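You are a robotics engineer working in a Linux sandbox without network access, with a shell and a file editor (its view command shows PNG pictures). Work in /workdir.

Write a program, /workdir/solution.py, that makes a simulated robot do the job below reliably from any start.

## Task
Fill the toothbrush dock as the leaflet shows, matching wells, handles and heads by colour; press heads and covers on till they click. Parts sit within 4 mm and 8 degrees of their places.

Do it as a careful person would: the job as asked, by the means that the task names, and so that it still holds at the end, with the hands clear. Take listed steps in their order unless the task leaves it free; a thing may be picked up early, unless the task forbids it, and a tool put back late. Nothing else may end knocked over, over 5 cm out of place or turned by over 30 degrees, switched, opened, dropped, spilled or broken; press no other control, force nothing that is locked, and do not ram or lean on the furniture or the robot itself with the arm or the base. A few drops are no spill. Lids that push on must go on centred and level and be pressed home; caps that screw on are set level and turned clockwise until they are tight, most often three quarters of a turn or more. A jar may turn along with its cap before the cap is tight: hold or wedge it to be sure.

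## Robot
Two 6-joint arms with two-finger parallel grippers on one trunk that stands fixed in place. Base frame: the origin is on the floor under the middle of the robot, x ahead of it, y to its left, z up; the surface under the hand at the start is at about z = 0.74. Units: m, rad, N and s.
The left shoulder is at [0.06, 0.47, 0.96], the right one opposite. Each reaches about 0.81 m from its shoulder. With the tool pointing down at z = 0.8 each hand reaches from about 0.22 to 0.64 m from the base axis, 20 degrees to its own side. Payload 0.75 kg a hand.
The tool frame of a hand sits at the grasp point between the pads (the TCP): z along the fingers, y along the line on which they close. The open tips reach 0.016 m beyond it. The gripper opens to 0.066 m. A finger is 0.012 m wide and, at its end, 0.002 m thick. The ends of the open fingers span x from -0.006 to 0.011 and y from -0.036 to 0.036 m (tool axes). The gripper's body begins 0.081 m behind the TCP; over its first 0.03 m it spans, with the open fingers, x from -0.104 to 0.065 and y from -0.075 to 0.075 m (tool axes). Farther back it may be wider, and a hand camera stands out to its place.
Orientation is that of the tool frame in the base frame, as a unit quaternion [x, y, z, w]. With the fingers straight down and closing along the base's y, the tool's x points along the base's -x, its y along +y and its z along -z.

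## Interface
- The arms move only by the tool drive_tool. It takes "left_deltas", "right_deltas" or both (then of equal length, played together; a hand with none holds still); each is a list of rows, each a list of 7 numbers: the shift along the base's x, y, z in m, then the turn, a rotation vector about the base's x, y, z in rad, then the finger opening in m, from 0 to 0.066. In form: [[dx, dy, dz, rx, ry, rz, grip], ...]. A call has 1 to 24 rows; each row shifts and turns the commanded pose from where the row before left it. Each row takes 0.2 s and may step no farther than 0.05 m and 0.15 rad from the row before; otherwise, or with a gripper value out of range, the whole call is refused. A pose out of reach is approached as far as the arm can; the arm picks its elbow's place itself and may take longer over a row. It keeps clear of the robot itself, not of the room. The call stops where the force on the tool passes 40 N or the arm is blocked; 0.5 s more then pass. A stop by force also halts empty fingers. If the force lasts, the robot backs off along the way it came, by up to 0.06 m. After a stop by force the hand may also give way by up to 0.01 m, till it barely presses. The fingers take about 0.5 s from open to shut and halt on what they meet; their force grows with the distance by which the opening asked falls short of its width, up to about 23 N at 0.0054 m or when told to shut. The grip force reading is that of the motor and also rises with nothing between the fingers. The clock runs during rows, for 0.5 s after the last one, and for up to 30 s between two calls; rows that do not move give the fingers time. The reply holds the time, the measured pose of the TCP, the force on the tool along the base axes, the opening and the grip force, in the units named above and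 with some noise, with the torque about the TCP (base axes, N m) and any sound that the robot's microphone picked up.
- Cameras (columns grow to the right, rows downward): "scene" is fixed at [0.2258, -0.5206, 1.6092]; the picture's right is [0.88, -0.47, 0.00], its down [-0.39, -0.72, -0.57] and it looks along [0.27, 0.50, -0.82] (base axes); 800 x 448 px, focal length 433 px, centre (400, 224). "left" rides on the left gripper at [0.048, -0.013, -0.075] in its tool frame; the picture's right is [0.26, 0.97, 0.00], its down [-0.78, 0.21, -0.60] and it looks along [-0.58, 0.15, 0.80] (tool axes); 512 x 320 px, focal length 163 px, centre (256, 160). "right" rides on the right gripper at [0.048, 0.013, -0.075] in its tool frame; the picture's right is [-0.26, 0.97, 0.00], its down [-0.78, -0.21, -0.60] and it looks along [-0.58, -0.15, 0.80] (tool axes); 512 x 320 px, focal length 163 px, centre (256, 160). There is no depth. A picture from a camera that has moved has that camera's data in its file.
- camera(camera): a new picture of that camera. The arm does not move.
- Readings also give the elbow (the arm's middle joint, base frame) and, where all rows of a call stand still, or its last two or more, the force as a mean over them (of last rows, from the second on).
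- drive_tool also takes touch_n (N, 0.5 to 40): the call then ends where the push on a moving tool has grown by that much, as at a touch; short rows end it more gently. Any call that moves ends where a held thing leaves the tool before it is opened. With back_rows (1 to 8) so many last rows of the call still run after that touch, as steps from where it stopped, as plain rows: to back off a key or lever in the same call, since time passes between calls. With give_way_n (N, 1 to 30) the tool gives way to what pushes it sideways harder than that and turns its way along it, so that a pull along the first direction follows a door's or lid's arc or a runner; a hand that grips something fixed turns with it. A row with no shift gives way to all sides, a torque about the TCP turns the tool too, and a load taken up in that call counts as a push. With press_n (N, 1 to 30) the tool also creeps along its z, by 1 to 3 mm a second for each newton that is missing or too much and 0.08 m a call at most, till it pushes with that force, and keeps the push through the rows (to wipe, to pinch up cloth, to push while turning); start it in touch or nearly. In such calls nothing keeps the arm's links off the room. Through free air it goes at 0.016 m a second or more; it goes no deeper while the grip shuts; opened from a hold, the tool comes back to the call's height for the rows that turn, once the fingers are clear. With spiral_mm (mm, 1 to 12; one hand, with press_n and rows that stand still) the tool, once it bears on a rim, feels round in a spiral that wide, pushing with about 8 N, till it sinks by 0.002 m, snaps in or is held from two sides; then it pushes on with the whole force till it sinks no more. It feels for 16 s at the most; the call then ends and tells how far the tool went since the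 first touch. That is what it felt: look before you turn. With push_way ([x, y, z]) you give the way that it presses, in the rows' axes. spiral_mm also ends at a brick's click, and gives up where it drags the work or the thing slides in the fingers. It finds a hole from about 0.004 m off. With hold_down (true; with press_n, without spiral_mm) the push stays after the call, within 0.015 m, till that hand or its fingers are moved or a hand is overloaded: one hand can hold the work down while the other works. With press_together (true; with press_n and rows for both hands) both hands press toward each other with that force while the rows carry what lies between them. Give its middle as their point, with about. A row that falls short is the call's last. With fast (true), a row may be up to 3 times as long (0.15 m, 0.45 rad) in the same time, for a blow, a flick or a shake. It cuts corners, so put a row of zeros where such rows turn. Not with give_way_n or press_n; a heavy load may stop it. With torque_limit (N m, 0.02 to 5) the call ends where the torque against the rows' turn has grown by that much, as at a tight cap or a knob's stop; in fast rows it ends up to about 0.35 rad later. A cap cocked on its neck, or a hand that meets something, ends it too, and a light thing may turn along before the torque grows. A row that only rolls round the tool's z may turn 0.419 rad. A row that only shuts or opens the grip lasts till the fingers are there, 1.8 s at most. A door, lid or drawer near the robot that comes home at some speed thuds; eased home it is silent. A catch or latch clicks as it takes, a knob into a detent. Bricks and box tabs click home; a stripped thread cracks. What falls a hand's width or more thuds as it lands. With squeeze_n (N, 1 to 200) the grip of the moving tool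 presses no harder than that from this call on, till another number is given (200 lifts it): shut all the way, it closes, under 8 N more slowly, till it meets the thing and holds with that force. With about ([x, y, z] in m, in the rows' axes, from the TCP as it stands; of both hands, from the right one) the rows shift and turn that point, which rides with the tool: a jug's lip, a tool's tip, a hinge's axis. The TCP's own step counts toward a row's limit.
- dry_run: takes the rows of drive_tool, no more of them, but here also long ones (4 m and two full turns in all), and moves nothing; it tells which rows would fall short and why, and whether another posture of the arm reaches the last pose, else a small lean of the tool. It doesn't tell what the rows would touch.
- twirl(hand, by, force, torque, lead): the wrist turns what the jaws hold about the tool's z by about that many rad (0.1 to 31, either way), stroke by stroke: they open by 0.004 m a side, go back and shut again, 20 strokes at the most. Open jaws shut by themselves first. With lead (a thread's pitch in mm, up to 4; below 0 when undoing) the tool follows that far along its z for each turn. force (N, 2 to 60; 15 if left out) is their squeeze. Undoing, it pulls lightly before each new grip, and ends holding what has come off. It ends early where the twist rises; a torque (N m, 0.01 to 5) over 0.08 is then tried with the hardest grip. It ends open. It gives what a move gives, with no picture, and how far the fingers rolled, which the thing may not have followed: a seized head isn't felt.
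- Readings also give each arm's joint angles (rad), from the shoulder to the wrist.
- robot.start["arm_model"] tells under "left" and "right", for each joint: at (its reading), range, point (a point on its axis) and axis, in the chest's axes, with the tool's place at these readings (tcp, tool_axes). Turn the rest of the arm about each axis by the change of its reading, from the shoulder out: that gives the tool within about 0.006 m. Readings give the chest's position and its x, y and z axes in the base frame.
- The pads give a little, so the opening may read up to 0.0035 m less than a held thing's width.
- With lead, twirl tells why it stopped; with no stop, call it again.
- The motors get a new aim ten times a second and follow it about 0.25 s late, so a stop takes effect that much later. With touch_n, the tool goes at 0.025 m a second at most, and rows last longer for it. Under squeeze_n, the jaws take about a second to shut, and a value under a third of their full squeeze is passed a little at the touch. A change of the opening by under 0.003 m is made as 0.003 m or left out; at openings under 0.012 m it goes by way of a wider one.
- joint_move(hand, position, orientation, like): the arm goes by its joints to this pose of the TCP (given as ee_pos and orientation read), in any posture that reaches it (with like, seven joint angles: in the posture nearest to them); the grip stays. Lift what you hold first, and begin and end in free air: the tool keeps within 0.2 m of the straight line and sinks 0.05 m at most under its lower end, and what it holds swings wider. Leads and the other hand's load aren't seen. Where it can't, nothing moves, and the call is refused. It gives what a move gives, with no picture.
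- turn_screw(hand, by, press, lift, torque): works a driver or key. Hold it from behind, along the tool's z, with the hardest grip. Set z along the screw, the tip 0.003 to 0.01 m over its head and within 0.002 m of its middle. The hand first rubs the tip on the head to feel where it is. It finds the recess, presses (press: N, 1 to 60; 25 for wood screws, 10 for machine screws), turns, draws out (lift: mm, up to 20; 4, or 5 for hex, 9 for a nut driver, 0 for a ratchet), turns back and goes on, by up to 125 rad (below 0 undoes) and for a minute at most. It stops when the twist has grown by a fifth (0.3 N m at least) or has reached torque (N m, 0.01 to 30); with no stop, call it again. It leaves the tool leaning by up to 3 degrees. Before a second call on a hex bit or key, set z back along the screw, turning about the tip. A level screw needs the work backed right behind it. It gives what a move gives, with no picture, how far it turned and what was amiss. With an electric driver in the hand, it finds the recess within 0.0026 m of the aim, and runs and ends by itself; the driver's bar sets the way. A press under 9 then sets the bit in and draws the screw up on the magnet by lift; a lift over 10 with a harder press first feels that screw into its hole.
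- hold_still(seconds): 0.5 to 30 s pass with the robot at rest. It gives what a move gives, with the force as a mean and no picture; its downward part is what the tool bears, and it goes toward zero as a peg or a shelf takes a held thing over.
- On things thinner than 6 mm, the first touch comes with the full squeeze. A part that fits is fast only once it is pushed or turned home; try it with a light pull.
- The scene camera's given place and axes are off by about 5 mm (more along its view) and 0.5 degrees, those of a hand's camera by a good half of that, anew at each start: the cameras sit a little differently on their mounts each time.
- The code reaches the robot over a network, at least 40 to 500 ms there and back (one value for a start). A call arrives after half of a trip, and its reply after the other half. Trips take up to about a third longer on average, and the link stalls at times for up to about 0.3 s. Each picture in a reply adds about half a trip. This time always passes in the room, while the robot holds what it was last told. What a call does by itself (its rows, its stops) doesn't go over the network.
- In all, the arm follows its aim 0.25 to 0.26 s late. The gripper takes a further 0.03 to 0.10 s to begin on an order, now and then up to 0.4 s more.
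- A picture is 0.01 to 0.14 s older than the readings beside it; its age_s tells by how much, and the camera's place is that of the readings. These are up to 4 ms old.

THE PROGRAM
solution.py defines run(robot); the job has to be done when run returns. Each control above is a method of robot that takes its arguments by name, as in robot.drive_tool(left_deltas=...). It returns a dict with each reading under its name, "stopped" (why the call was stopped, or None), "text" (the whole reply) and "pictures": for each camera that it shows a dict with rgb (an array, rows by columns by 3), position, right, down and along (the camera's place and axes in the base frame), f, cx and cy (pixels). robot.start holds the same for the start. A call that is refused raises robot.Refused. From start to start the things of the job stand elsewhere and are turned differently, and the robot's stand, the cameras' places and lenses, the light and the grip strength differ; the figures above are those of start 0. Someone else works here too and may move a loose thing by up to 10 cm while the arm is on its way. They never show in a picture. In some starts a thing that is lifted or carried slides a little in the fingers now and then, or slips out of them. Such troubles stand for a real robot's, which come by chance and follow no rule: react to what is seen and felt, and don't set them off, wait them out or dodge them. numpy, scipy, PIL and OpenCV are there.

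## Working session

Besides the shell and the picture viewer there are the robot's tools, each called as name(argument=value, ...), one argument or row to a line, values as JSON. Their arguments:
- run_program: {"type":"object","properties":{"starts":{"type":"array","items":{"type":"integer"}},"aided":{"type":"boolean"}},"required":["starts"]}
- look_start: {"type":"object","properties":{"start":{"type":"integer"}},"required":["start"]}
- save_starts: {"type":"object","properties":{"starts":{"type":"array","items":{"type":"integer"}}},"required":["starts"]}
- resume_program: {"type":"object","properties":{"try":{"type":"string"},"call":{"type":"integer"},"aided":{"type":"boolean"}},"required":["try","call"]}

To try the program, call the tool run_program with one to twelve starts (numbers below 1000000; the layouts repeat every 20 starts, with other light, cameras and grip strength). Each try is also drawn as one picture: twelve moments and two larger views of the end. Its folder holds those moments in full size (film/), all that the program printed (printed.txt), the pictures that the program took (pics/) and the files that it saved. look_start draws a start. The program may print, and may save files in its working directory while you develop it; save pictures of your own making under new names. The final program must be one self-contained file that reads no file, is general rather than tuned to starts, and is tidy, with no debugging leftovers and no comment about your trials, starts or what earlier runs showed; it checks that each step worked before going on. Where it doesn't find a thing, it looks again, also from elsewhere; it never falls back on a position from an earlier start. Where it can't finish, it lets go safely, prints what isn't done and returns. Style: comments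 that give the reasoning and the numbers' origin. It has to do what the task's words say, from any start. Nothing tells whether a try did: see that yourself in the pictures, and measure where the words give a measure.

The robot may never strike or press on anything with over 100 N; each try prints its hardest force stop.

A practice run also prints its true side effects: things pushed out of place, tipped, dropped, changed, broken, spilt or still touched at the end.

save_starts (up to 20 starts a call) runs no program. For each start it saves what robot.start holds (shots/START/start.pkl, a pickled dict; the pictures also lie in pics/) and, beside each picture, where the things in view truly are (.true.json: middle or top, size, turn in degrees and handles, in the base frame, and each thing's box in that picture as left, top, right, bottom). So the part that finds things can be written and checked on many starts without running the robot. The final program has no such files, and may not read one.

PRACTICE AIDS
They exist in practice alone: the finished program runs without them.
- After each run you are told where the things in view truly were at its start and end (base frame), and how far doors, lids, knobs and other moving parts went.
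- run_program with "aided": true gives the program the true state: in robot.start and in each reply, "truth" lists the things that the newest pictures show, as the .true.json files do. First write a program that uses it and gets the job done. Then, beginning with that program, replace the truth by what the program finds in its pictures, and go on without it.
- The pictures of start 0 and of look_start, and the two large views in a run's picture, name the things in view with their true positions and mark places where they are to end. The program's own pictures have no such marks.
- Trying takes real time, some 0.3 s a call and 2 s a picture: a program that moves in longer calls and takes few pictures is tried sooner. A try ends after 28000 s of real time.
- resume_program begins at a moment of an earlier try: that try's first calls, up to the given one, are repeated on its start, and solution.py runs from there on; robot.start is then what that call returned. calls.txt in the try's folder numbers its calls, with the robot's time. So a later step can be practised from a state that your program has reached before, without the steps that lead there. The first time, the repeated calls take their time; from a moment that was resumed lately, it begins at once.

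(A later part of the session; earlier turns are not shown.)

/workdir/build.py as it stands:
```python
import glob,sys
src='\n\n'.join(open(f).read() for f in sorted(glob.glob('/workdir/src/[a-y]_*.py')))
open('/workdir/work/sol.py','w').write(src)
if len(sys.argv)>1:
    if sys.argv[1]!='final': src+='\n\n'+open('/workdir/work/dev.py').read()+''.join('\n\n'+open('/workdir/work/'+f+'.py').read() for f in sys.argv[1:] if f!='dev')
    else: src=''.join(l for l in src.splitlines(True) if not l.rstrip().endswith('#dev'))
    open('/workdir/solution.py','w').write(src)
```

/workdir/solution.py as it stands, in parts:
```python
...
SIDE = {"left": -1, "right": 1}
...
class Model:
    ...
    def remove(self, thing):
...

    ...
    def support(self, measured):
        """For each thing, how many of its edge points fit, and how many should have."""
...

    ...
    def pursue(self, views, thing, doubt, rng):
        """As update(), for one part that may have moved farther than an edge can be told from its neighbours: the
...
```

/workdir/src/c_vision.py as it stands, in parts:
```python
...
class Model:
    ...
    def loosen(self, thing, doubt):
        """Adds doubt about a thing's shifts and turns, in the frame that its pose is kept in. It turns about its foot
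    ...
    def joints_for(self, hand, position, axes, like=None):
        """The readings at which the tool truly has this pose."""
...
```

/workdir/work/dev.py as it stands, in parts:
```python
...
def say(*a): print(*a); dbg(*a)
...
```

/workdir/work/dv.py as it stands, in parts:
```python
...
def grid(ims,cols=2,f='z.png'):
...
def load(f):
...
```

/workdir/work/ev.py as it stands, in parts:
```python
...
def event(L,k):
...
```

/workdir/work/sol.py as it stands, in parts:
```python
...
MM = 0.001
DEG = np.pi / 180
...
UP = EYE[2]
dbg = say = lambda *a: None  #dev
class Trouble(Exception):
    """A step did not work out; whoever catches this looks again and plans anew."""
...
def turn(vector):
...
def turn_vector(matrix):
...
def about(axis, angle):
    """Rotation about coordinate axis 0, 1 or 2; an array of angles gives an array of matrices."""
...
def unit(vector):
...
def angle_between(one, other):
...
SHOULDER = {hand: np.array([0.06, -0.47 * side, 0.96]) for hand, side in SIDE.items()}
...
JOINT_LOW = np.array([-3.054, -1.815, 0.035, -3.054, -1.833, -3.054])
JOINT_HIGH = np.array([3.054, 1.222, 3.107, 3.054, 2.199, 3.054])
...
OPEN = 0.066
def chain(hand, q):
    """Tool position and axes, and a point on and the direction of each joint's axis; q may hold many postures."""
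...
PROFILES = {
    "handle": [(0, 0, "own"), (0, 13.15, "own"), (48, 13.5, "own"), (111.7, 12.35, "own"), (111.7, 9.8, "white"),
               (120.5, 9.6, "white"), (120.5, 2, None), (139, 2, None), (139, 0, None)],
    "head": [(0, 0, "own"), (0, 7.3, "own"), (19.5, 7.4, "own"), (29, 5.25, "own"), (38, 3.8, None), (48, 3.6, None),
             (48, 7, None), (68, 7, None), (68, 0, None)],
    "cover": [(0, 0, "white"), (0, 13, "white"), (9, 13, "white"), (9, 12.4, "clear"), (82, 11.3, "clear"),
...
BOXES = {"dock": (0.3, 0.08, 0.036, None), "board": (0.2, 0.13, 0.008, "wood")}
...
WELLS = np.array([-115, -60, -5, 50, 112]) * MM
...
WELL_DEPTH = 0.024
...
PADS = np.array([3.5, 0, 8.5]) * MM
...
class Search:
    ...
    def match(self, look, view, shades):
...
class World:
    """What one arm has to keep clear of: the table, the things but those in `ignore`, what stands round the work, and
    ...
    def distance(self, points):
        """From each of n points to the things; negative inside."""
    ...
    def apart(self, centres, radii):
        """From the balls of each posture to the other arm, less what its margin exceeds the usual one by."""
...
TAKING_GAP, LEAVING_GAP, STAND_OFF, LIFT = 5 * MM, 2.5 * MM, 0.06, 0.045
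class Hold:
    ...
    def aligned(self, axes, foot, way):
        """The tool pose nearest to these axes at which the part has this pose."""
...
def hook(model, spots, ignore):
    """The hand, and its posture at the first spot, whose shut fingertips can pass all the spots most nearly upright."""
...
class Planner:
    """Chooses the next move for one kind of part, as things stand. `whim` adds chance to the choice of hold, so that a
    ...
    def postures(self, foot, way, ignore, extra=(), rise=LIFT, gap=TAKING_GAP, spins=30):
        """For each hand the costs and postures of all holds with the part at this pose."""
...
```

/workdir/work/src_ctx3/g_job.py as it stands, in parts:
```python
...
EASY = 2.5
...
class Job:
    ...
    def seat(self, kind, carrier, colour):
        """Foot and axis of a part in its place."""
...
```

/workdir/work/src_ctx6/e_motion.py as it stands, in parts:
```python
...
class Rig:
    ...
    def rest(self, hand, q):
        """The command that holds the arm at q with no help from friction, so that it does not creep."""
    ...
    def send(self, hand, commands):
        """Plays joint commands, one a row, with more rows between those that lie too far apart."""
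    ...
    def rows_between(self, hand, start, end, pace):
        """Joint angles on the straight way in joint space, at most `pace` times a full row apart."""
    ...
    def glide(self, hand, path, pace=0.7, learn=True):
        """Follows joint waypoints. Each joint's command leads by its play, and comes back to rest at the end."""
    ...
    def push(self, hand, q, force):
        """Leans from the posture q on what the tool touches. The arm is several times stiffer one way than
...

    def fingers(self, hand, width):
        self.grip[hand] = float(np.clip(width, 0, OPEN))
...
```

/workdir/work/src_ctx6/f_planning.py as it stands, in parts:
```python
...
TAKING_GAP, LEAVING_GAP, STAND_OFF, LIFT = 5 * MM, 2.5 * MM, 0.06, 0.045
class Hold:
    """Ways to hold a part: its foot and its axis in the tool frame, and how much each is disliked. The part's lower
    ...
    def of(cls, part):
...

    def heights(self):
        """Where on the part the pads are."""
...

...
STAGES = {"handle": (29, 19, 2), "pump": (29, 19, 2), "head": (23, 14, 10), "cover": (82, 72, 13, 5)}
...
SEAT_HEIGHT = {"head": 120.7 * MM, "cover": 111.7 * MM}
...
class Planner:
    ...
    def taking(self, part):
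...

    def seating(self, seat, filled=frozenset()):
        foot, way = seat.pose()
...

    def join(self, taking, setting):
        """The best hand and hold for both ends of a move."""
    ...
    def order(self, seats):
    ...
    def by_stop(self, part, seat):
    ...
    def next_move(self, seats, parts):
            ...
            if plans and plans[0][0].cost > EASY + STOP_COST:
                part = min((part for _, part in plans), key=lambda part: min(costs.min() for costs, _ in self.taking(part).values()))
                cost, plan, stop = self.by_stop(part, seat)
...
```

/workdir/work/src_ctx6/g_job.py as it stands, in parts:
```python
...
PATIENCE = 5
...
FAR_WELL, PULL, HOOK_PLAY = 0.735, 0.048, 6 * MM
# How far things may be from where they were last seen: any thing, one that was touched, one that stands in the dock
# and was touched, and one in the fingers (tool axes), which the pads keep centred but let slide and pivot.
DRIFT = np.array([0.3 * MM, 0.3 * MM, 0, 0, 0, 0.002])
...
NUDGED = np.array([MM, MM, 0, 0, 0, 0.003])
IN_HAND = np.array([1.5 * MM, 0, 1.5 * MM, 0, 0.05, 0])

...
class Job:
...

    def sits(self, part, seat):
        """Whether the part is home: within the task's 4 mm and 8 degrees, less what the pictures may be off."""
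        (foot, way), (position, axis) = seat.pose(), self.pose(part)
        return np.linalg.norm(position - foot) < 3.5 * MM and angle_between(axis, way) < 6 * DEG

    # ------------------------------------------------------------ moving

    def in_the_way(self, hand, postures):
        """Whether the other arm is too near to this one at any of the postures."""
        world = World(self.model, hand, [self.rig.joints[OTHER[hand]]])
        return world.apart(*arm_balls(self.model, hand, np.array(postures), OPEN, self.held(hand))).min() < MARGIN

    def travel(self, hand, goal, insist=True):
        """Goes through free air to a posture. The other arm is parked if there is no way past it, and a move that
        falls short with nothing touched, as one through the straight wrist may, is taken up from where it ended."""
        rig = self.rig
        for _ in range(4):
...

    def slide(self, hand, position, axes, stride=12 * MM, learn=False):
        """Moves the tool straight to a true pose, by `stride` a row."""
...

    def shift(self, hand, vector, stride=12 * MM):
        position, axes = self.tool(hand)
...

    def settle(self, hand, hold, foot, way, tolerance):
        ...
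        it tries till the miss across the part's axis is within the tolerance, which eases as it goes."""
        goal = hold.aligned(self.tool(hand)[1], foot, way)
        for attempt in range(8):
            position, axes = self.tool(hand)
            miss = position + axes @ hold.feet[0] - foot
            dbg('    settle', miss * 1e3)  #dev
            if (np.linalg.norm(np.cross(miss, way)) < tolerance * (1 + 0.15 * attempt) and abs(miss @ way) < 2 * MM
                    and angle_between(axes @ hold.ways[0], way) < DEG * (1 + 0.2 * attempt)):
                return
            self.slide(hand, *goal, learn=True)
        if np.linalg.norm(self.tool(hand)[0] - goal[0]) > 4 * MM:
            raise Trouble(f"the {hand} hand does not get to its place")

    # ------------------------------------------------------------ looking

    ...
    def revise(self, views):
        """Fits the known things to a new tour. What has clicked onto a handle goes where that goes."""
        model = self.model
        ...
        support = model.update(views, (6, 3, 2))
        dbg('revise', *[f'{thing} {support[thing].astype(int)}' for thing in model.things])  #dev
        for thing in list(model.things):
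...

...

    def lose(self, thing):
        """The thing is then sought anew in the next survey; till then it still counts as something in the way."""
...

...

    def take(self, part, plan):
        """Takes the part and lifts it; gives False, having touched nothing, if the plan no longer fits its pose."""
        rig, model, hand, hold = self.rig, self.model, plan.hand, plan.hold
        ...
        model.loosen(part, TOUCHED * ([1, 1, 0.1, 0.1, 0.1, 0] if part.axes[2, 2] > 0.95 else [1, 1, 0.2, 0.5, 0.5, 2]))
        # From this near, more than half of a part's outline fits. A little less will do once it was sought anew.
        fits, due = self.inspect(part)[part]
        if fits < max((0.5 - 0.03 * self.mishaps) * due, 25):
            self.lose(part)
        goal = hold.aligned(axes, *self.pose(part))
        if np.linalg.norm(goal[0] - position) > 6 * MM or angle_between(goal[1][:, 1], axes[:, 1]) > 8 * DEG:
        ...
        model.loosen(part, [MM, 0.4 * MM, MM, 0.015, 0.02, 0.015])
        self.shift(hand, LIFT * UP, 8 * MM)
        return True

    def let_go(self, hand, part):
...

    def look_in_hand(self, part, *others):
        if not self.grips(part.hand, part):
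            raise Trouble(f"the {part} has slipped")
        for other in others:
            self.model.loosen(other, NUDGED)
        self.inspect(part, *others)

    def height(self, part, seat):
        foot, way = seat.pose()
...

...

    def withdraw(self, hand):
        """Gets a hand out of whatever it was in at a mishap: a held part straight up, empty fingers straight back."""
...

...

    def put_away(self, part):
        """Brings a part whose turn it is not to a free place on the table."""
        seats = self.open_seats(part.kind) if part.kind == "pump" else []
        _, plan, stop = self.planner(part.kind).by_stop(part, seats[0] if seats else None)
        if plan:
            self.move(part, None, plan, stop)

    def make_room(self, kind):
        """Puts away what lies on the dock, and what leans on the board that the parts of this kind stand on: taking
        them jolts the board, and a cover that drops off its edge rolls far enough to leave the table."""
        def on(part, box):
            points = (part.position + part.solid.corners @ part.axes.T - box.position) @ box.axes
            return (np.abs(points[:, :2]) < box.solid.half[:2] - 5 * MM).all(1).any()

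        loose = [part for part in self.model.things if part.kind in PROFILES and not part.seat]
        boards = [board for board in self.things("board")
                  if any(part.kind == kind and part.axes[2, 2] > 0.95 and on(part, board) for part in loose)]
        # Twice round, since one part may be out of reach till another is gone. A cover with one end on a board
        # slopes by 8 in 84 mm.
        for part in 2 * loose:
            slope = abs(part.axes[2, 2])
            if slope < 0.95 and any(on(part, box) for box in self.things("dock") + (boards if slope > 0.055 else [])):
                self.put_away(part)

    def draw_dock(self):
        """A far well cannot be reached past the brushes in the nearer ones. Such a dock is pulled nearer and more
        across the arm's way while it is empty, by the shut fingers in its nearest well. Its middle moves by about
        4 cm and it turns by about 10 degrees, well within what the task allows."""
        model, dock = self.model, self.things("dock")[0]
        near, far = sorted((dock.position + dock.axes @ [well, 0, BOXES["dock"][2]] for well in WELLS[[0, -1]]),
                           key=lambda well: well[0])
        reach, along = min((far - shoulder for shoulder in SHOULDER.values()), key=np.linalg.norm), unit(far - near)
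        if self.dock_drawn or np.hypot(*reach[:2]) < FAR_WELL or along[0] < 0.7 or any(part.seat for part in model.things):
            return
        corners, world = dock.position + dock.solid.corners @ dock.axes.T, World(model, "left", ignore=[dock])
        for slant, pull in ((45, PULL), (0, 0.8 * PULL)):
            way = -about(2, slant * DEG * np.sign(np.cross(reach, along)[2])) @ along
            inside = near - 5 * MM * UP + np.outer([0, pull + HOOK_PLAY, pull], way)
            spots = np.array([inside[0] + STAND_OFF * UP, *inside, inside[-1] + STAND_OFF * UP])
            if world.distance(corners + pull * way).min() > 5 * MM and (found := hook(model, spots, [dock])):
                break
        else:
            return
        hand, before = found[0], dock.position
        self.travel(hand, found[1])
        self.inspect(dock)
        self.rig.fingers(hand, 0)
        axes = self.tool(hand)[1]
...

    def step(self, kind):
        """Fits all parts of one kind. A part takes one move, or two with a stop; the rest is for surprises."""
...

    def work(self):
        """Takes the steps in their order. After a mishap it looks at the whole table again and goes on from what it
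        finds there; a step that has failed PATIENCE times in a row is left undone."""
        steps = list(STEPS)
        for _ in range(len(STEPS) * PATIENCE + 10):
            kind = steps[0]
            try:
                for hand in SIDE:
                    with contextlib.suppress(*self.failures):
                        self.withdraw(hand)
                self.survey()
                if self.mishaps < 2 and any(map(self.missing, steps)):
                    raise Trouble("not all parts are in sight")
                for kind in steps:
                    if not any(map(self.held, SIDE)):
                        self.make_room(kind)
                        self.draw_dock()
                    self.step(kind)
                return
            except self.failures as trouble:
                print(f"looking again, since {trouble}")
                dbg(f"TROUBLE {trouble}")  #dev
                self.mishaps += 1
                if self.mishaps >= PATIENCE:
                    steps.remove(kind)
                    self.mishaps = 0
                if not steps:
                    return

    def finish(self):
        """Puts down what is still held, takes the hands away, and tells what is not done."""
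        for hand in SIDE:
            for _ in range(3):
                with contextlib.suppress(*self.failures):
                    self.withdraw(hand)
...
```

```bash
cd /workdir && tail -28 src/c_vision.py && diff -q src work/src_ctx6
```

```text
        the search goes that far, and twice. The faint covers would only mislead it."""
        for _ in range(2):
            self.update(views, (20, 14, 9, 5, 3, 2), [thing for thing in self.things if thing.kind != "cover"], True)

    def pursue(self, views, thing, doubt, rng, rounds=5):
        """As update(), for one part that may have moved farther than an edge can be told from its neighbours: the
        fit starts from several poses. One away from the expected pose has to be clearly better to be believed. A held
        part may also have swung far round between the pads; that is tried where nothing near fits well."""
        spread, start, best = self.loosen(thing, doubt), self.snapshot(), None
        guesses = [(size, 0) for size in np.repeat([0, 1, 2], [1, 6, 8])]
        guesses += [(0, way * swung) for swung in np.arange(10, 80, 7) * DEG for way in (1, -1) if thing.hand]
        for attempt, (size, swung) in enumerate(guesses):
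            self.restore(start, 0 * spread[:, 0])
            if swung:
                thing.position, thing.axes = PADS + about(1, swung) @ (thing.position - PADS), about(1, swung) @ thing.axes
            support, _, cov = self.fit(views, (10, 5, 2), [thing], self.snapshot(), spread @ rng.normal(size=6) * size)
            fits, due = support[thing]
            score = fits - 0.3 * due - 5 * size - 15 * bool(swung)
            if best is None or score > best[0] and well_seen(fits, due):
                best = score, (fits, due), self.snapshot(), cov
            if best[1][0] > max(0.8 - 0.02 * attempt, 0.55) * best[1][1] + 5:
                break
        self.restore(best[2], 0 * spread[:, 0])
        # The expected pose holds each fit back, so a part that has turned far is followed on from where it is now.
        if angle_between(start[1][self.things.index(thing)][1][:, 2], thing.axes[:, 2]) > 3 * DEG and rounds:
            return self.pursue(views, thing, doubt, rng, rounds - 1)
        self.cov = best[3]
        return best[1]
Files src/c_vision.py and work/src_ctx6/c_vision.py differ
```

```bash
cd /workdir && grep -n "TROUBLE\|^fit\|^aside\|^survey\|pulled\|dock moved" runs/019_start3/debug.txt | cut -c1-170; grep -n "pulled\|dock moved" runs/019_start13/debug.txt runs/019_start5/debug.txt; tail -30 runs/019_start3/printed.txt | cut -c1-200
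```

```text
39:survey t 82 16 things; missing []
40:fit yellow handle left t 82 cost 0.22 slant 40 [57.1  0.  68.1] q [ 0.6  0.8  1.1  0.3  0.5 -0.4]
71:fit green handle left t 168 cost 0.04 slant 30 [45.   0.  76.6] q [ 0.6  0.8  1.2  0.   0.6 -0. ]
101:fit pink handle left t 214 cost 0.06 slant 30 [45.   0.  76.6] q [ 0.5  0.7  1.4  0.   0.5 -0. ]
130:fit blue handle left t 263 cost 0.06 slant 20 [31.6  0.  82.9] q [ 0.4  0.7  1.4  0.   0.7 -0. ]
158:fit yellow head right t 303 cost 1.45 slant 60 [20.  0. 18.] q [ 0.8  1.1  0.7 -0.4  0.4  0.3]
191:aside green head right t 365 cost 0.74 slant 30 [13.  0. 25.] q [ 1.   1.   1.1  0.   0.5 -0.2] [420.  60. 740.] [0. 0. 1.]
203:fit green head left t 408 cost 0.31 slant 20 [10.   0.  26.4] q [ 0.6  0.8  0.8 -0.   1.1  0.1]
239:aside pink head right t 476 cost 0.58 slant 30 [13.  0. 25.] q [ 1.   1.   1.1  0.   0.5 -0.2] [420.  60. 740.] [0. 0. 1.]
251:fit pink head left t 523 cost 0.31 slant 20 [10.   0.  26.4] q [ 0.5  0.7  1.1  0.   1.  -0. ]
282:aside blue head right t 583 cost 1.27 slant 40 [15.7  0.  23.1] q [ 1.   1.1  1.  -0.   0.4 -0.1] [420. 120. 740.] [0. 0. 1.]
294:fit blue head left t 627 cost 0.34 slant 20 [10.   0.  26.4] q [ 0.4  0.6  1.3  0.   0.9 -0. ]
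323:fit cover right t 683 cost 3.01 slant 70 [58.   0.  28.3] q [ 0.9  1.   0.8 -1.2  0.4  1.2]
353:fit cover left t 754 cost 4.24 slant 60 [62.9  0.  45.5] q [ 0.9  0.8  1.  -1.1  1.2  1.7]
390:aside cover right t 841 cost 1.23 slant 70 [67.4  0.  31.8] q [ 1.   0.8  1.6 -0.2 -0.6  0.1] [420.  60. 740.] [0. 0. 1.]
404:fit cover left t 902 cost 0.22 slant 20 [22.3  0.  57.5] q [ 0.5  0.7  1.  -0.1  1.1  0.2]
441:TROUBLE a cover is missing or out of reach
444:survey t 1083 16 things; missing []
445:TROUBLE a cover is missing or out of reach
448:survey t 1177 16 things; missing []
449:TROUBLE a cover is missing or out of reach
452:survey t 1273 16 things; missing []
453:TROUBLE a cover is missing or out of reach
456:survey t 1373 16 things; missing []
457:TROUBLE a cover is missing or out of reach
460:survey t 1474 16 things; missing []
461:fit pump left t 1474 cost 1.05 slant 60 [79.7  0.  52.5] q [ 0.9  1.   0.9 -1.2  0.7  1.6]
runs/019_start13/debug.txt:44:  pulled [27.9 21.8  6.7] [8.9 2.7 1. ]
runs/019_start13/debug.txt:45:  pulled [23.1 18.7  6.6] [8.3 1.7 4.1]
runs/019_start13/debug.txt:46:  pulled [0.1 0.3 2.4] [ 1.8 -0.1  0. ]
runs/019_start13/debug.txt:51:  dock moved [-5.4 -1.7  0. ] turned 1.3
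runs/019_start5/debug.txt:44:  pulled [27.4 21.1  5.8] [ 6.5  5.7 -0.2]
runs/019_start5/debug.txt:45:  pulled [22.4 18.2  5.9] [5.  3.9 4.3]
runs/019_start5/debug.txt:46:  pulled [-1.4 -0.1 -0.9] [-0.4  0.8 -0.4]
runs/019_start5/debug.txt:51:  dock moved [-3.3 -1.6 -0. ] turned 1.0
looking again, since a cover is missing or out of reach
looking again, since a cover is missing or out of reach
looking again, since a cover is missing or out of reach
looking again, since a cover is missing or out of reach
looking again, since a cover is missing or out of reach
not done: 1 x cover
```

```bash
cd /workdir && python3 - <<'E'
p='src/g_job.py'; s=open(p).read()
old=s[s.index('        goal = hold.aligned(self.tool(hand)[1], foot, way)\n        for attempt in range(8):'):s.index('    # ------------------------------------------------------------ looking')]
new='''        goal = hold.aligned(self.tool(hand)[1], foot, way)
        for ease in np.linspace(1, 3, 14):
            position, axes = self.tool(hand)
            miss = position + axes @ hold.feet[0] - foot
            dbg('    settle', miss * 1e3)  #dev
            if (np.linalg.norm(np.cross(miss, way)) < tolerance * ease and abs(miss @ way) < 2 * MM * ease
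                    and angle_between(axes @ hold.ways[0], way) < DEG * ease):
                return
            self.slide(hand, *goal, learn=True)
        raise Trouble(f"the {hand} hand does not get to its place")

'''
s=s.replace(old,new)
open(p,'w').write(s)
E
python3 - <<'E'
import re,glob,collections
d=collections.defaultdict(list)
for f in sorted(glob.glob('/workdir/runs/01[89]_*/debug.txt')):
    L=open(f).read().split('\n')
    for i,l in enumerate(L):
        m=re.match(r'  look (\w+ )?(\w+) \[ *(\d+) +(\d+)\]',l)
        if m and i+2<len(L) and re.search(r'hold \[',L[i+2]): d[m[2]].append((int(m[3]),int(m[4])))
for k,v in d.items(): print(k,len(v),'least fits',sorted(v)[:5],'least ratio',[round(a/b,2) for a,b in sorted(v,key=lambda x:x[0]/max(x[1],1))[:6]])
E
cd work && python3 - <<'E'
from dv import *
im=cv2.imread(sorted(glob.glob('/workdir/runs/019_start3/film/*'))[-1]); print(im.shape); print(sorted(glob.glob('/workdir/runs/019_start3/film/*')))
L,V=load('/workdir/runs/019_start3/log.pkl')
k=[i for i,v in enumerate(V) if v.camera=='scene'][-6]
ims=[cv2.resize(np.ascontiguousarray(v.rgb[:,:,::-1]),None,fx=1.5,fy=1.5) for v in V[:17] if v.camera!='scene']
grid([ims[i] for i in (4,6,12,14)],2)
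E
```

```text
pump 44 least fits [(84, 152), (87, 117), (90, 135), (93, 140), (93, 158)] least ratio [0.55, 0.55, 0.59, 0.61, 0.66, 0.66]
handle 169 least fits [(56, 149), (60, 154), (62, 160), (63, 158), (64, 187)] least ratio [0.34, 0.36, 0.37, 0.38, 0.39, 0.39]
head 158 least fits [(40, 41), (41, 42), (45, 50), (46, 51), (46, 54)] least ratio [0.61, 0.62, 0.62, 0.64, 0.64, 0.64]
cover 189 least fits [(26, 78), (44, 159), (65, 151), (75, 94), (76, 154)] least ratio [0.28, 0.33, 0.43, 0.49, 0.6, 0.64]
(400, 640, 3)
['/workdir/runs/019_start3/film/00_0s.png', '/workdir/runs/019_start3/film/01_118s.png', '/workdir/runs/019_start3/film/02_291s.png', '/workdir/runs/019_start3/film/03_423s.png', '/workdir/runs/019_start3/film/04_614s.png', '/workdir/runs/019_start3/film/05_730s.png', '/workdir/runs/019_start3/film/06_857s.png', '/workdir/runs/019_start3/film/07_941s.png', '/workdir/runs/019_start3/film/08_1171s.png', '/workdir/runs/019_start3/film/09_1373s.png', '/workdir/runs/019_start3/film/10_1521s.png', '/workdir/runs/019_start3/film/11_1551s.png']
```

View /workdir/work/z.png

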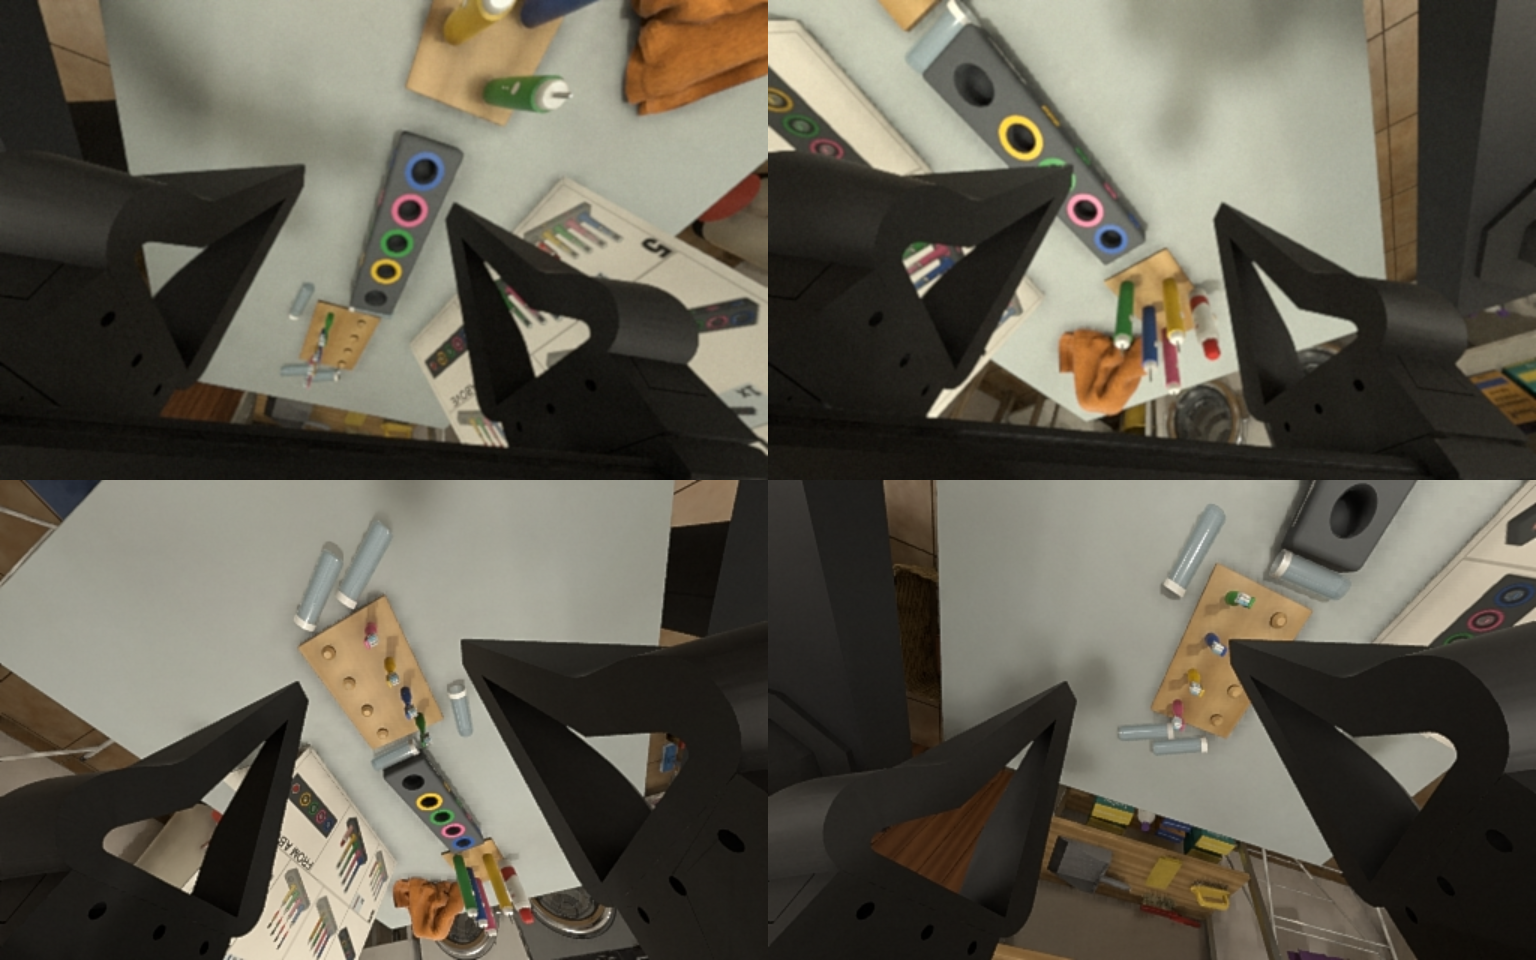

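```bash
cd /workdir && python3 build.py && cd work && cat > t54.py <<'E'
"""t54.py RUN EVENT: taking costs of loose covers with several gaps"""
from ev import *
import sol
L=pickle.load(open(f'../runs/{sys.argv[1]}/log.pkl','rb'))
for k in map(int,sys.argv[2:]):
    m,V=event(L,k); dock=[t for t in m.things if t.kind=='dock'][0]
    P=Planner(m,V[0].joints,'cover',np.random.default_rng(0),0)
    for c in m.things:
        if c.kind=='cover' and abs(c.axes[2,2])<.9 and not c.hand:
            print(k,c.position*1e3,c.axes[:,2],'in dock frame',(c.position-dock.position)@dock.axes*1e3,(c.position+.084*c.axes[:,2]-dock.position)@dock.axes*1e3)
            for gap in (5,3,1.5,0):
                r=P.postures(c.position,c.axes[:,2],[c],gap=gap*MM,spins=60)
                print('   gap',gap,{h:(round(float((P.holds.cost+r[h][0]).min()),1),P.holds.feet[(P.holds.cost+r[h][0]).argmin()]*1e3) for h in r})
    print([ (t.position*1e3,t.axes[:,0]) for t in m.things if t.kind in BOXES])
E
python3 t54.py 019_start3 0 47; grep -h "look .* handle \[ *[56][0-9] 1[4-8][0-9]\]" ../runs/01[89]*/debug.txt -H | cut -c1-120 | head
```

```text
0 [ 549.92 -281.65  752.47] [-0.89 -0.46 -0.  ] in dock frame [400.97 -69.21  12.47] [ 434.11 -146.4    12.43]
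   gap 5 {'left': (inf, array([22.34,  0.  , 57.5 ])), 'right': (2.2, array([58.  ,  0.  , 28.34]))}
   gap 3 {'left': (inf, array([22.34,  0.  , 57.5 ])), 'right': (2.2, array([58.  ,  0.  , 28.34]))}
   gap 1.5 {'left': (inf, array([22.34,  0.  , 57.5 ])), 'right': (2.2, array([61.12,  0.  , 21.57]))}
   gap 0 {'left': (inf, array([22.34,  0.  , 57.5 ])), 'right': (2.1, array([61.12,  0.  , 21.57]))}
0 [ 471.46 -109.99  752.46] [0.14 0.99 0.  ] in dock frame [ 224.01 -134.83   12.46] [ 141.92 -117.     12.51]
   gap 5 {'left': (4.0, array([62.89,  0.  , 45.5 ])), 'right': (2.1, array([60.62,  0.  , -1.57]))}
   gap 3 {'left': (3.7, array([62.89,  0.  , 45.5 ])), 'right': (2.0, array([60.62,  0.  , -1.57]))}
   gap 1.5 {'left': (3.5, array([62.89,  0.  , 45.5 ])), 'right': (2.0, array([60.62,  0.  , -1.57]))}
   gap 0 {'left': (3.3, array([62.89,  0.  , 45.5 ])), 'right': (2.0, array([60.62,  0.  , -1.57]))}
0 [ 606.97 -283.61  752.21] [-0.87 -0.5   0.02] in dock frame [407.12 -12.46  12.21] [443.48 -88.18  13.5 ]
   gap 5 {'left': (inf, array([22.34,  0.  , 57.5 ])), 'right': (4.1, array([37.5,  0. ,  8.5]))}
   gap 3 {'left': (inf, array([22.34,  0.  , 57.5 ])), 'right': (4.0, array([37.5,  0. ,  8.5]))}
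   gap 1.5 {'left': (inf, array([22.34,  0.  , 57.5 ])), 'right': (3.6, array([70.97,  0.  , 23.31]))}
   gap 0 {'left': (inf, array([22.34,  0.  , 57.5 ])), 'right': (3.0, array([70.97,  0.  , 23.31]))}
0 [565.07 -42.1  751.01] [1.   0.06 0.02] in dock frame [163.19 -36.48  11.01] [164.42  47.5   12.37]
   gap 5 {'left': (inf, array([22.34,  0.  , 57.5 ])), 'right': (inf, array([22.34,  0.  , 57.5 ]))}
   gap 3 {'left': (inf, array([22.34,  0.  , 57.5 ])), 'right': (inf, array([22.34,  0.  , 57.5 ]))}
   gap 1.5 {'left': (inf, array([22.34,  0.  , 57.5 ])), 'right': (inf, array([22.34,  0.  , 57.5 ]))}
   gap 0 {'left': (inf, array([22.34,  0.  , 57.5 ])), 'right': (inf, array([22.34,  0.  , 57.5 ]))}
[(array([589.45, 123.32, 740.  ]), array([ 0.07, -1.  ,  0.  ])), (array([ 569.34, -165.82,  740.  ]), array([ 0.01,  1.  , -0.  ])), (array([585.81, 414.32, 740.  ]), array([-0.04,  1.  , -0.  ]))]
47 [ 606.51 -282.82  752.23] [-0.87 -0.49  0.02] in dock frame [406.1  -12.43  12.23] [441.86 -88.42  13.88]
   gap 5 {'left': (inf, array([22.34,  0.  , 57.5 ])), 'right': (1.2, array([67.4 ,  0.  , 31.76]))}
   gap 3 {'left': (inf, array([22.34,  0.  , 57.5 ])), 'right': (1.2, array([67.4 ,  0.  , 31.76]))}
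   gap 1.5 {'left': (inf, array([22.34,  0.  , 57.5 ])), 'right': (1.2, array([67.4 ,  0.  , 31.76]))}
   gap 0 {'left': (inf, array([22.34,  0.  , 57.5 ])), 'right': (1.2, array([67.4 ,  0.  , 31.76]))}
47 [564.67 -42.05 751.33] [1.   0.05 0.01] in dock frame [162.93 -36.67  11.33] [164.52  47.31  12.42]
   gap 5 {'left': (inf, array([22.34,  0.  , 57.5 ])), 'right': (inf, array([22.34,  0.  , 57.5 ]))}
   gap 3 {'left': (inf, array([22.34,  0.  , 57.5 ])), 'right': (12.1, array([ 43.84,   0.  , -11.5 ]))}
   gap 1.5 {'left': (inf, array([22.34,  0.  , 57.5 ])), 'right': (10.4, array([ 43.84,   0.  , -11.5 ]))}
   gap 0 {'left': (inf, array([22.34,  0.  , 57.5 ])), 'right': (9.0, array([ 43.84,   0.  , -11.5 ]))}
[(array([589.4 , 123.11, 740.  ]), array([ 0.07, -1.  ,  0.  ])), (array([ 567.53, -166.46,  740.  ]), array([-0.,  1., -0.])), (array([585.45, 414.34, 740.  ]), array([-0.04,  1.  , -0.  ]))]
../runs/018_start9/debug.txt:  look yellow handle [ 62 160] dock [ 86 223] | low:
../runs/018_start9/debug.txt:  look yellow handle [ 63 158] dock [ 91 222] | low: cover [23 68]
../runs/018_start9/debug.txt:  look green handle [ 64 187] dock [ 59 245] | low: dock [ 59 245] green handle [ 64 187]
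../runs/018_start9/debug.txt:  look green handle [ 68 189] dock [ 60 233] | low: dock [ 60 233]
../runs/018_start9/debug.txt:  look pink handle [ 66 179] dock [ 83 290] | low: dock [ 83 290] green handle [ 33 117] ye
../runs/018_start9/debug.txt:  look blue handle [ 60 154] dock [ 78 270] | low: dock [ 78 270] pink handle [ 17 109] gre
../runs/018_start9/debug.txt:  look blue handle [ 56 149] dock [ 77 262] | low: dock [ 77 262] pink handle [ 14 105] gre
```

```bash
cd /workdir && python3 - <<'E'
p='src/e_motion.py'; s=open(p).read()
old='''    def fingers(self, hand, width):'''
new='''    def haul(self, hand, path):
        """Drags something heavy along joint waypoints. The soft arm would stall some centimetres short, so each
        command leads by what the arm has lagged so far, up to 0.15 rad (about 20 N)."""
        lead = 0
        for goal in [*path, *[path[-1]] * 8]:
            self.send(hand, self.rows_between(hand, self.command[hand], self.rest(hand, goal) + lead, 0.12))
            say('  haul', (chain(hand, self.joints[hand])[0] - chain(hand, goal)[0]) * 1e3, np.array(self.reply[hand + '_contact_force']), lead * 1e3)  #dev
            if np.linalg.norm(chain(hand, self.joints[hand])[0] - chain(hand, path[-1])[0]) < 3 * MM:
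                break
            lead = lead + 0.7 * (goal - self.joints[hand])
            lead /= max(np.abs(lead).max() / 0.15, 1)
        self.push(hand, self.joints[hand], 0 * UP)

    def fingers(self, hand, width):'''
s=s.replace(old,new); open(p,'w').write(s)

p='src/g_job.py'; s=open(p).read()
old=s[s.index('    def slide(self, hand'):s.index('    def shift(self')]
new='''    def line(self, hand, position, axes, stride):
        """The postures on the straight way to a true pose of the tool, at most `stride` apart."""
        start, turned = self.tool(hand)
        shares = np.linspace(0, 1, int(np.linalg.norm(position - start) / stride) + 2)[1:, None]
        path = self.model.joints_for(hand, start + shares * (position - start),
                                     turn(shares * turn_vector(axes @ turned.T)) @ turned, self.rig.joints[hand])
        if not ((path > JOINT_LOW) & (path < JOINT_HIGH)).all():
            raise Trouble(f"the {hand} hand cannot reach")
        return path

    def slide(self, hand, position, axes, stride=12 * MM, learn=False):
        self.rig.glide(hand, self.line(hand, position, axes, stride), learn=learn)

'''
s=s.replace(old,new)

old=s[s.index('    def make_room(self'):s.index('    def step(self, kind)')]
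new='''    def make_room(self, kind):
        """Puts away what lies on the dock, and what leans on the board that the parts of this kind stand on: taking
        them jolts the board, and a cover that drops off its edge rolls far enough to leave the table."""
        def overlap(part, box):
            points = (part.position + part.solid.corners @ part.axes.T - box.position) @ box.axes
            return (box.solid.half[:2] - np.abs(points[:, :2])).min(1).max()

        loose = [part for part in self.model.things if part.kind in PROFILES and not part.seat]
        boards = [board for board in self.things("board")
                  if any(part.kind == kind and part.axes[2, 2] > 0.95 and overlap(part, board) > 0 for part in loose)]

        def resting(part):
            """How far a part that is not upright reaches onto them. With one end on a board it slopes by 8 in 84 mm."""
            slope = abs(part.axes[2, 2])
            return (slope < 0.95) * max(overlap(part, box) for box in self.things("dock") + boards * int(slope > 0.055))

        # What rests on least would drop first. Twice round, since one part may be out of reach till another is gone.
        for part in 2 * sorted(loose, key=resting):
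            if resting(part) > 5 * MM:
                self.put_away(part)

    def pull_dock(self, well, way, pull):
        """Drags the dock by the shut fingers in an empty well, if there is room and reach for that. It is done only
        once, so that the dock stays within the 5 cm that the task allows."""
        model, dock = self.model, self.things("dock")[0]
        inside = well - 5 * MM * UP + np.outer([0, pull + HOOK_PLAY, pull], way)
        spots = np.array([inside[0] + STAND_OFF * UP, *inside, inside[-1] + STAND_OFF * UP])
        world = World(model, "left", ignore=[dock, *(part for part in model.things if part.seat)])
        gaps = [world.distance(dock.position + dock.solid.corners @ dock.axes.T + length * way).min() for length in (0, pull)]
        if self.dock_drawn or gaps[1] < min(gaps[0], 5 * MM) or not (found := hook(model, spots, [dock])):
            return
        hand, before = found[0], dock.position
        along = dock.axes[:, 0]  #dev
        self.travel(hand, found[1])
        self.inspect(dock)
        self.rig.fingers(hand, 0)
        axes = self.tool(hand)[1]
        path = spots + dock.position - before - axes @ PADS
        self.slide(hand, path[1], axes, 6 * MM)
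        if np.linalg.norm(self.tool(hand)[0] - path[1]) > 5 * MM:
            raise Trouble("the fingers do not go into the well")
        self.dock_drawn = dock.lost = True
        self.rig.haul(hand, self.line(hand, path[2], axes, 6 * MM))
        self.shift(hand, -HOOK_PLAY * way)
        self.shift(hand, STAND_OFF * UP)
        self.rig.fingers(hand, OPEN)
        self.survey()
        say('  dock moved', (dock.position - before) * 1e3, 'turned %.1f' % (angle_between(dock.axes[:, 0], along) / DEG))  #dev

    def shift_dock(self):
        """Moves the dock a little where its place would keep the job from being done."""
        dock = self.things("dock")[0]
        wells = sorted((seat.pose()[0] + WELL_DEPTH * UP for seat in self.open_seats("handle") + self.open_seats("pump")),
                       key=lambda well: well[0])
        # A far well cannot be reached past the brushes in the nearer ones. So the dock is pulled nearer and more
        # across the arm's way while it is empty: its middle moves by about 4 cm, and it turns by about 10 degrees.
        if len(wells) == len(WELLS):
            reach = min((wells[-1] - shoulder for shoulder in SHOULDER.values()), key=np.linalg.norm)
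            along = unit(wells[-1] - wells[0])
            if np.hypot(*reach[:2]) > FAR_WELL and along[0] > 0.7:
                for slant, pull in ((45, PULL), (0, 0.8 * PULL)):
                    self.pull_dock(wells[0], -about(2, slant * DEG * np.sign(np.cross(reach, along)[2])) @ along, pull)
        # No finger fits between the dock and a part that lies along it, so the dock is pulled straight away from it.
        for part in [part for part in self.model.things if part.kind in PROFILES and abs(part.axes[2, 2]) < 0.2]:
            middle = part.position + part.length / 2 * part.axes[:, 2]
            local = (middle - dock.position) @ dock.axes * [1, 1, 0]
            away = dock.axes @ (local.clip(-dock.solid.half, dock.solid.half) - local)
            if 0 < np.linalg.norm(away) < part.radius + 8 * MM and self.planner(part.kind).ease(part) > 2 * EASY:
                for well in sorted(wells, key=lambda well: np.linalg.norm(well - middle)):
                    if abs(np.cross(well - middle, unit(away))[2]) < 0.06:
                        self.pull_dock(well, unit(away), PULL / 2)

'''
s=s.replace(old,new).replace('self.draw_dock()','self.shift_dock()')

old=s[s.index('    def look_in_hand(self'):s.index('    def height(self')]
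new='''    def look_in_hand(self, part, *others):
        if not self.grips(part.hand, part):
            raise Trouble(f"the {part} has slipped")
        for other in others:
            self.model.loosen(other, NUDGED)
        self.look_closely(part, *others)

'''
s=s.replace(old,new)
old='''        # From this near, more than half of a part's outline fits. A little less will do once it was sought anew.
        fits, due = self.inspect(part)[part]
        if fits < max((0.5 - 0.03 * self.mishaps) * due, 25):
            self.lose(part)
'''
s=s.replace(old,'        self.look_closely(part)\n')
old='''    def lose(self, thing):'''
new='''    def look_closely(self, part, *others):
        """From near by, more than half of a part's outline fits. A little less will do once it was sought anew."""
        fits, due = self.inspect(part, *others)[part]
        if fits < max((0.5 - 0.03 * self.mishaps) * due, 25):
            self.lose(part)

    def lose(self, thing):'''
s=s.replace(old,new)
open(p,'w').write(s)
E
grep -n "def insert" -A52 src/g_job.py | head -5
```

```text
316:    def insert(self, part, seat):
317-        """Lines the part up by the pictures and lowers it; where it lands on a rim, it lifts it and starts again."""
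318-        first, *stages = np.array(STAGES[part.kind]) * MM
319-        for _ in range(4):
320-            for _ in range(2):
```

```bash
cd /workdir && python3 - <<'E'
p='src/f_planning.py'; s=open(p).read()
old='''    def heights(self):'''
new='''    def matches(self, part):
        """Whether the part lies in the fingers about as this hold has it, so that a plan made for it still serves."""
        return angle_between(self.ways[0], part.axes[:, 2]) < 10 * DEG and abs(Hold.of(part).heights() - self.heights()) < 0.01

    def heights(self):'''
s=s.replace(old,new)
old='''    def seating(self, seat, filled'''
new='''    def ease(self, part):
        """The cost of the easiest way to take the part."""
        return min(costs.min() for costs, _ in self.taking(part).values())

    def seating(self, seat, filled'''
s=s.replace(old,new)
old="key=lambda part: min(costs.min() for costs, _ in self.taking(part).values()))"
s=s.replace(old,"key=self.hardship)").replace('def ease(','def hardship(')
open(p,'w').write(s)

p='src/g_job.py'; s=open(p).read()
s=s.replace('.ease(part)','.hardship(part)')
old=s[s.index('    def sits(self'):s.index('    # ------------------------------------------------------------ moving')]
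new='''    def sits(self, part, seat):
        """Whether the part is home: within the task's 4 mm and 8 degrees, less what the pictures may be off."""
        (foot, way), (position, axis) = seat.pose(), self.pose(part)
        misses = position - foot + np.outer([0, part.length / 2], axis - way)
        return np.linalg.norm(misses, axis=1).max() < 3.5 * MM and angle_between(axis, way) < 6 * DEG

    def in_wells(self):
        return [part for part in self.model.things if part.seat and part.kind not in SEAT_HEIGHT]

    def carry_along(self):
        """What has clicked onto a handle goes where that goes."""
        for part in self.model.things:
            if part.seat and part.kind in SEAT_HEIGHT:
                part.position, part.axes = part.seat.pose()[0], part.seat.carrier.axes

'''
s=s.replace(old,new)
s=s.replace('''"""Fits the known things to a new tour. What has clicked onto a handle goes where that goes."""''','''"""Fits the known things to a new tour, and forgets those that are not found."""''')
old='''        dbg('revise', '''
new='''        for part in self.in_wells():
            if support[part][0] < 0.5 * support[part][1]:
                support[part] = model.pursue(views, part, TILTED, self.rng)
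                say('  pursued', part, support[part], 'tilt %.1f' % (angle_between(part.axes[:, 2], UP) / DEG))  #dev
        self.carry_along()
        dbg('revise', '''
s=s.replace(old,new)
s=s.replace('''# How far things may be from where they were last seen: any thing, one that was touched, one that stands in the dock
# and was touched, and one in the fingers (tool axes), which the pads keep centred but let slide and pivot.''','''# How far things may be from where they were last seen: any thing, one that was touched, one that stands in the dock
# and was touched or was knocked, and one in the fingers (tool axes), which the pads centre but let slide and pivot.''')
s=s.replace('''IN_HAND = np.array''','''TILTED = np.array([MM, MM, 0, 0.05, 0.05, 0])
IN_HAND = np.array''')
s=s.replace('''"""Takes the part and lifts it; gives False''','''"""Shuts the fingers on the part; gives False''').replace('def take(self','def grasp(self')
s=s.replace('''        self.shift(hand, LIFT * UP, 8 * MM)
        return True
''','''        return True
''')
old=s[s.index('    def insert(self'):s.index('    def withdraw(self')]
new='''    def insert(self, part, seat, plan):
        """Lines the part up by the pictures and lowers it; where it lands on a rim, it lifts it and starts again.
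        Gives False if the part has slid or swung so far in the fingers that it needs a new plan."""
        first, *stages = np.array(STAGES[part.kind]) * MM
        for _ in range(4):
            for _ in range(2):
                self.look_in_hand(part, seat.carrier)
                if not plan.hold.matches(part):
                    return False
                foot, way = seat.pose()
                self.settle(part.hand, Hold.of(part), foot + first * way, way, 0.8 * MM)
            # A stage may also be missed by the arm's own scatter, so each gets a second command.
            if all(self.lower(part, seat, height) or self.lower(part, seat, height - MM) for height in stages):
                return True
            self.lower(part, seat, first + 3 * MM)
        raise Trouble(f"the {part} does not go in")

    def press(self, part, seat):
        """Pushes the part home along its seat's axis: lightly into a well, and harder and harder, up to the 30 N that
        a push fit may need, till a head or cover clicks. Tells whether it did. If the hand sinks past the seat, the
        part is sliding in the fingers or is not on its handle, and more force would only do harm."""
        rig, hand, (foot, way), clicks = self.rig, part.hand, seat.pose(), self.rig.clicks
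        for force in (5, 10, 15, 20, 25, 30) if part.kind in SEAT_HEIGHT else (4,):
            aim = Hold.of(part).aligned(self.tool(hand)[1], foot + self.height(part, seat) * way, way)
            rig.push(hand, self.model.joints_for(hand, *aim, rig.joints[hand]), -force * way)
            say('  push', force, (self.pose(part)[0] - foot) * 1e3, np.array(self.rig.reply[hand + '_contact_force']))  #dev
            if rig.clicks > clicks or self.height(part, seat) < -5 * MM:
                break
        return rig.clicks > clicks or part.kind not in SEAT_HEIGHT

    def fit(self, part, seat, plan):
        rig, hand = self.rig, plan.hand
        self.carry(part, plan, *seat.pose(), -0.03 if part.kind in SEAT_HEIGHT else WELL_DEPTH + 3 * MM,
                   (STAGES[part.kind][0] + 8) * MM)
        clicks = rig.clicks
        if not self.insert(part, seat, plan):
            return
        for _ in range(3):
            if rig.clicks > clicks or self.press(part, seat):
                break
            rig.push(hand, rig.joints[hand], 0 * UP)
            self.look_in_hand(part, seat.carrier)
            if np.linalg.norm((self.pose(part)[0] - seat.pose()[0])[:2]) > 5 * MM or self.height(part, seat) < -5 * MM:
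                raise Trouble(f"the {part} has missed its handle")
        clicked = rig.clicks > clicks
        part.seat = seat if clicked else None
        self.let_go(hand, part)
        self.model.loosen(seat.carrier, NUDGED)
        self.inspect(part, seat.carrier)
        say('  final', (self.pose(part)[0] - seat.pose()[0]) * 1e3, 'tilt %.1f' % (angle_between(self.pose(part)[1], seat.pose()[1]) / DEG), 'clicked', clicked)  #dev
        if not clicked and not self.sits(part, seat):
            raise Trouble(f"the {part} is not home")
        part.seat = seat
        self.mishaps = 0

    def set_aside(self, part, stop, plan):
        """Stands or lays the held part on the table, unless it needs a new plan."""
        hand, (foot, way) = plan.hand, stop
        self.carry(part, plan, foot, way, 0, LIFT)
        self.look_in_hand(part)
        if plan.hold.matches(part):
            for height in (6 * MM, 0):
                self.slide(hand, *Hold.of(part).aligned(self.tool(hand)[1], foot + height * UP, way), 5 * MM)
            self.rig.push(hand, self.rig.joints[hand], -4 * UP)
            self.let_go(hand, part)
            self.inspect(part)

    def move(self, part, seat, plan, stop):
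        say('aside' if stop else 'fit', part, plan.hand, 't %.0f' % self.rig.reply['t'], 'cost %.2f' % plan.cost, 'slant %.0f' % (angle_between(-plan.hold.ways[0], UP) / DEG), plan.hold.feet[0] * 1e3, 'q', plan.there, *((stop[0] * 1e3, stop[1]) if stop else ()))  #dev
        if not part.hand and self.grasp(part, plan):
            self.shift(plan.hand, LIFT * UP, 8 * MM)
        if part.hand and stop:
            self.set_aside(part, stop, plan)
        elif part.hand:
            self.fit(part, seat, plan)

    def straighten(self, part):
        """Sets upright what has been knocked askew in its well, without lifting it or what has clicked onto it."""
        planner = self.planner(part.kind)
        plan = planner.join(planner.taking(part), planner.seating(part.seat))
        say('straighten', part, 'cost %.2f' % plan.cost)  #dev
        if plan.cost < np.inf and self.grasp(part, plan):
            self.settle(plan.hand, Hold.of(part), *part.seat.pose(), MM)
            self.let_go(plan.hand, part)
            self.carry_along()
            self.inspect(part)
            self.carry_along()

'''
s=s.replace(old,new)
old=s[s.index('    def put_away(self'):s.index('    def make_room(self')]
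new='''    def put_away(self, part):
        """Brings a part whose turn it is not to a free place on the table, if there is a way."""
        seats = self.open_seats(part.kind) if part.kind == "pump" else []
        for _ in range(4):
            _, plan, stop = self.planner(part.kind).by_stop(part, seats[0] if seats else None)
            if plan:
                self.move(part, None, plan, stop)
            if not part.hand:
                return
        raise Trouble(f"the {part} cannot be put down")

'''
s=s.replace(old,new)
old=s[s.index('    def work(self'):s.index('    def finish(self')]
new='''    def work(self):
        """Takes the steps in their order. After a mishap, and once more when all seems done, it looks at the whole
        table and goes on from what it finds there; a step that has failed PATIENCE times in a row is left undone."""
        steps = list(STEPS)
        for _ in range(len(STEPS) * PATIENCE + 10):
            kind = steps[0]
            try:
                for hand in SIDE:
                    with contextlib.suppress(*self.failures):
                        self.withdraw(hand)
                self.survey()
                if self.mishaps < 2 and any(map(self.missing, steps)):
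                    raise Trouble("not all parts are in sight")
                for part in self.in_wells():
                    if not self.sits(part, part.seat) and not any(map(self.held, SIDE)):
                        self.straighten(part)
                if not any(map(self.open_seats, steps)):
                    return
                for kind in steps:
                    if not any(map(self.held, SIDE)):
                        self.make_room(kind)
                        self.shift_dock()
                    self.step(kind)
            except self.failures as trouble:
                print(f"looking again, since {trouble}")
                dbg(f"TROUBLE {trouble}")  #dev
                self.mishaps += 1
                if self.mishaps >= PATIENCE:
                    steps.remove(kind)
                    self.mishaps = 0
                if not steps:
                    return

'''
s=s.replace(old,new)
open(p,'w').write(s)
E
python3 build.py p_all && python3 -c "import ast;ast.parse(open('solution.py').read())" && cd work && cat > t55.py <<'E'
"""what shift_dock/make_room would do on the first survey of a run"""
from ev import *
for run in sys.argv[1:]:
    L=pickle.load(open(f'../runs/{run}/log.pkl','rb')); m,V=event(L,0); del L
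    job=Job.__new__(Job); job.model=m; job.rng=np.random.default_rng(0); job.mishaps=0; job.dock_drawn=False
    class R: joints={h:stance(h,*PARK) for h in SIDE}
    job.rig=R
    class Stop(Exception): pass
    def travel(hand,q):
        import inspect as I; f=I.currentframe().f_back.f_locals
        print(run,'PULL',hand,f['well']*1e3,f['way'],f['pull'],'tilt %.0f'%(np.arccos(-chain(hand,q)[1][2,2])/DEG)); raise Stop
    job.travel=travel
    job.put_away=lambda part: print(run,kind,'put away',part,part.position*1e3,part.axes[:,2])
    for kind in ('handle','head'): job.make_room(kind)
    try: job.shift_dock()
    except Stop: pass
E
python3 t55.py $(cd ../runs; ls -d 019_* 018_start{0,4,6,11,12} 014_start{1,2,14}) | awk '!s[$0]++'
```

```text
018_start0 handle put away pump [499.41 184.49 755.2 ] [ 0.03 -0.95  0.3 ]
018_start0 head put away pump [499.41 184.49 755.2 ] [ 0.03 -0.95  0.3 ]
018_start0 head put away cover [ 501.96 -190.26  763.61] [-0.26  0.95 -0.14]
018_start11 head put away cover [ 376.4  -162.35  752.39] [ 0.99 -0.12  0.1 ]
018_start11 head put away cover [ 582.12 -302.92  762.55] [-0.3  -0.95 -0.11]
018_start4 head put away cover [ 546.37 -390.99  751.96] [-0.39  0.92  0.11]
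018_start6 head put away cover [ 460.17 -292.61  764.45] [ 0.22 -0.96 -0.15]
018_start6 head put away cover [ 529.6 -378.6  752.4] [0.01 0.99 0.13]
019_start10 head put away cover [ 625.58 -399.08  761.17] [ 0.03 -0.99 -0.1 ]
019_start13 PULL left [476.55 123.27 776.  ] [-0.87 -0.5   0.  ] 0.048 tilt 2
019_start18 head put away cover [ 523.9  -313.25  761.62] [ 0.88 -0.46 -0.11]
019_start19 head put away cover [ 402.31 -238.45  752.93] [ 0.99 -0.07  0.11]
019_start3 PULL left [593.12  73.46 776.  ] [-0.07  1.   -0.  ] 0.024 tilt 31
019_start5 head put away cover [ 604.7  -429.18  752.09] [-0.53  0.84  0.1 ]
019_start5 head put away cover [ 522.65 -319.84  762.09] [-0.93 -0.36 -0.1 ]
019_start5 PULL left [469.52 105.51 776.  ] [-0.88 -0.47  0.  ] 0.048 tilt 3
019_start8 head put away cover [ 564.79 -360.85  760.47] [ 0.9  -0.44 -0.09]
019_start8 head put away cover [ 580.61 -396.31  751.88] [-0.9   0.43  0.1 ]
019_start9 head put away cover [ 381.56 -183.18  752.03] [0.91 0.4  0.11]
019_start9 head put away cover [ 484.42 -122.07  765.3 ] [-0.98 -0.11 -0.16]
```

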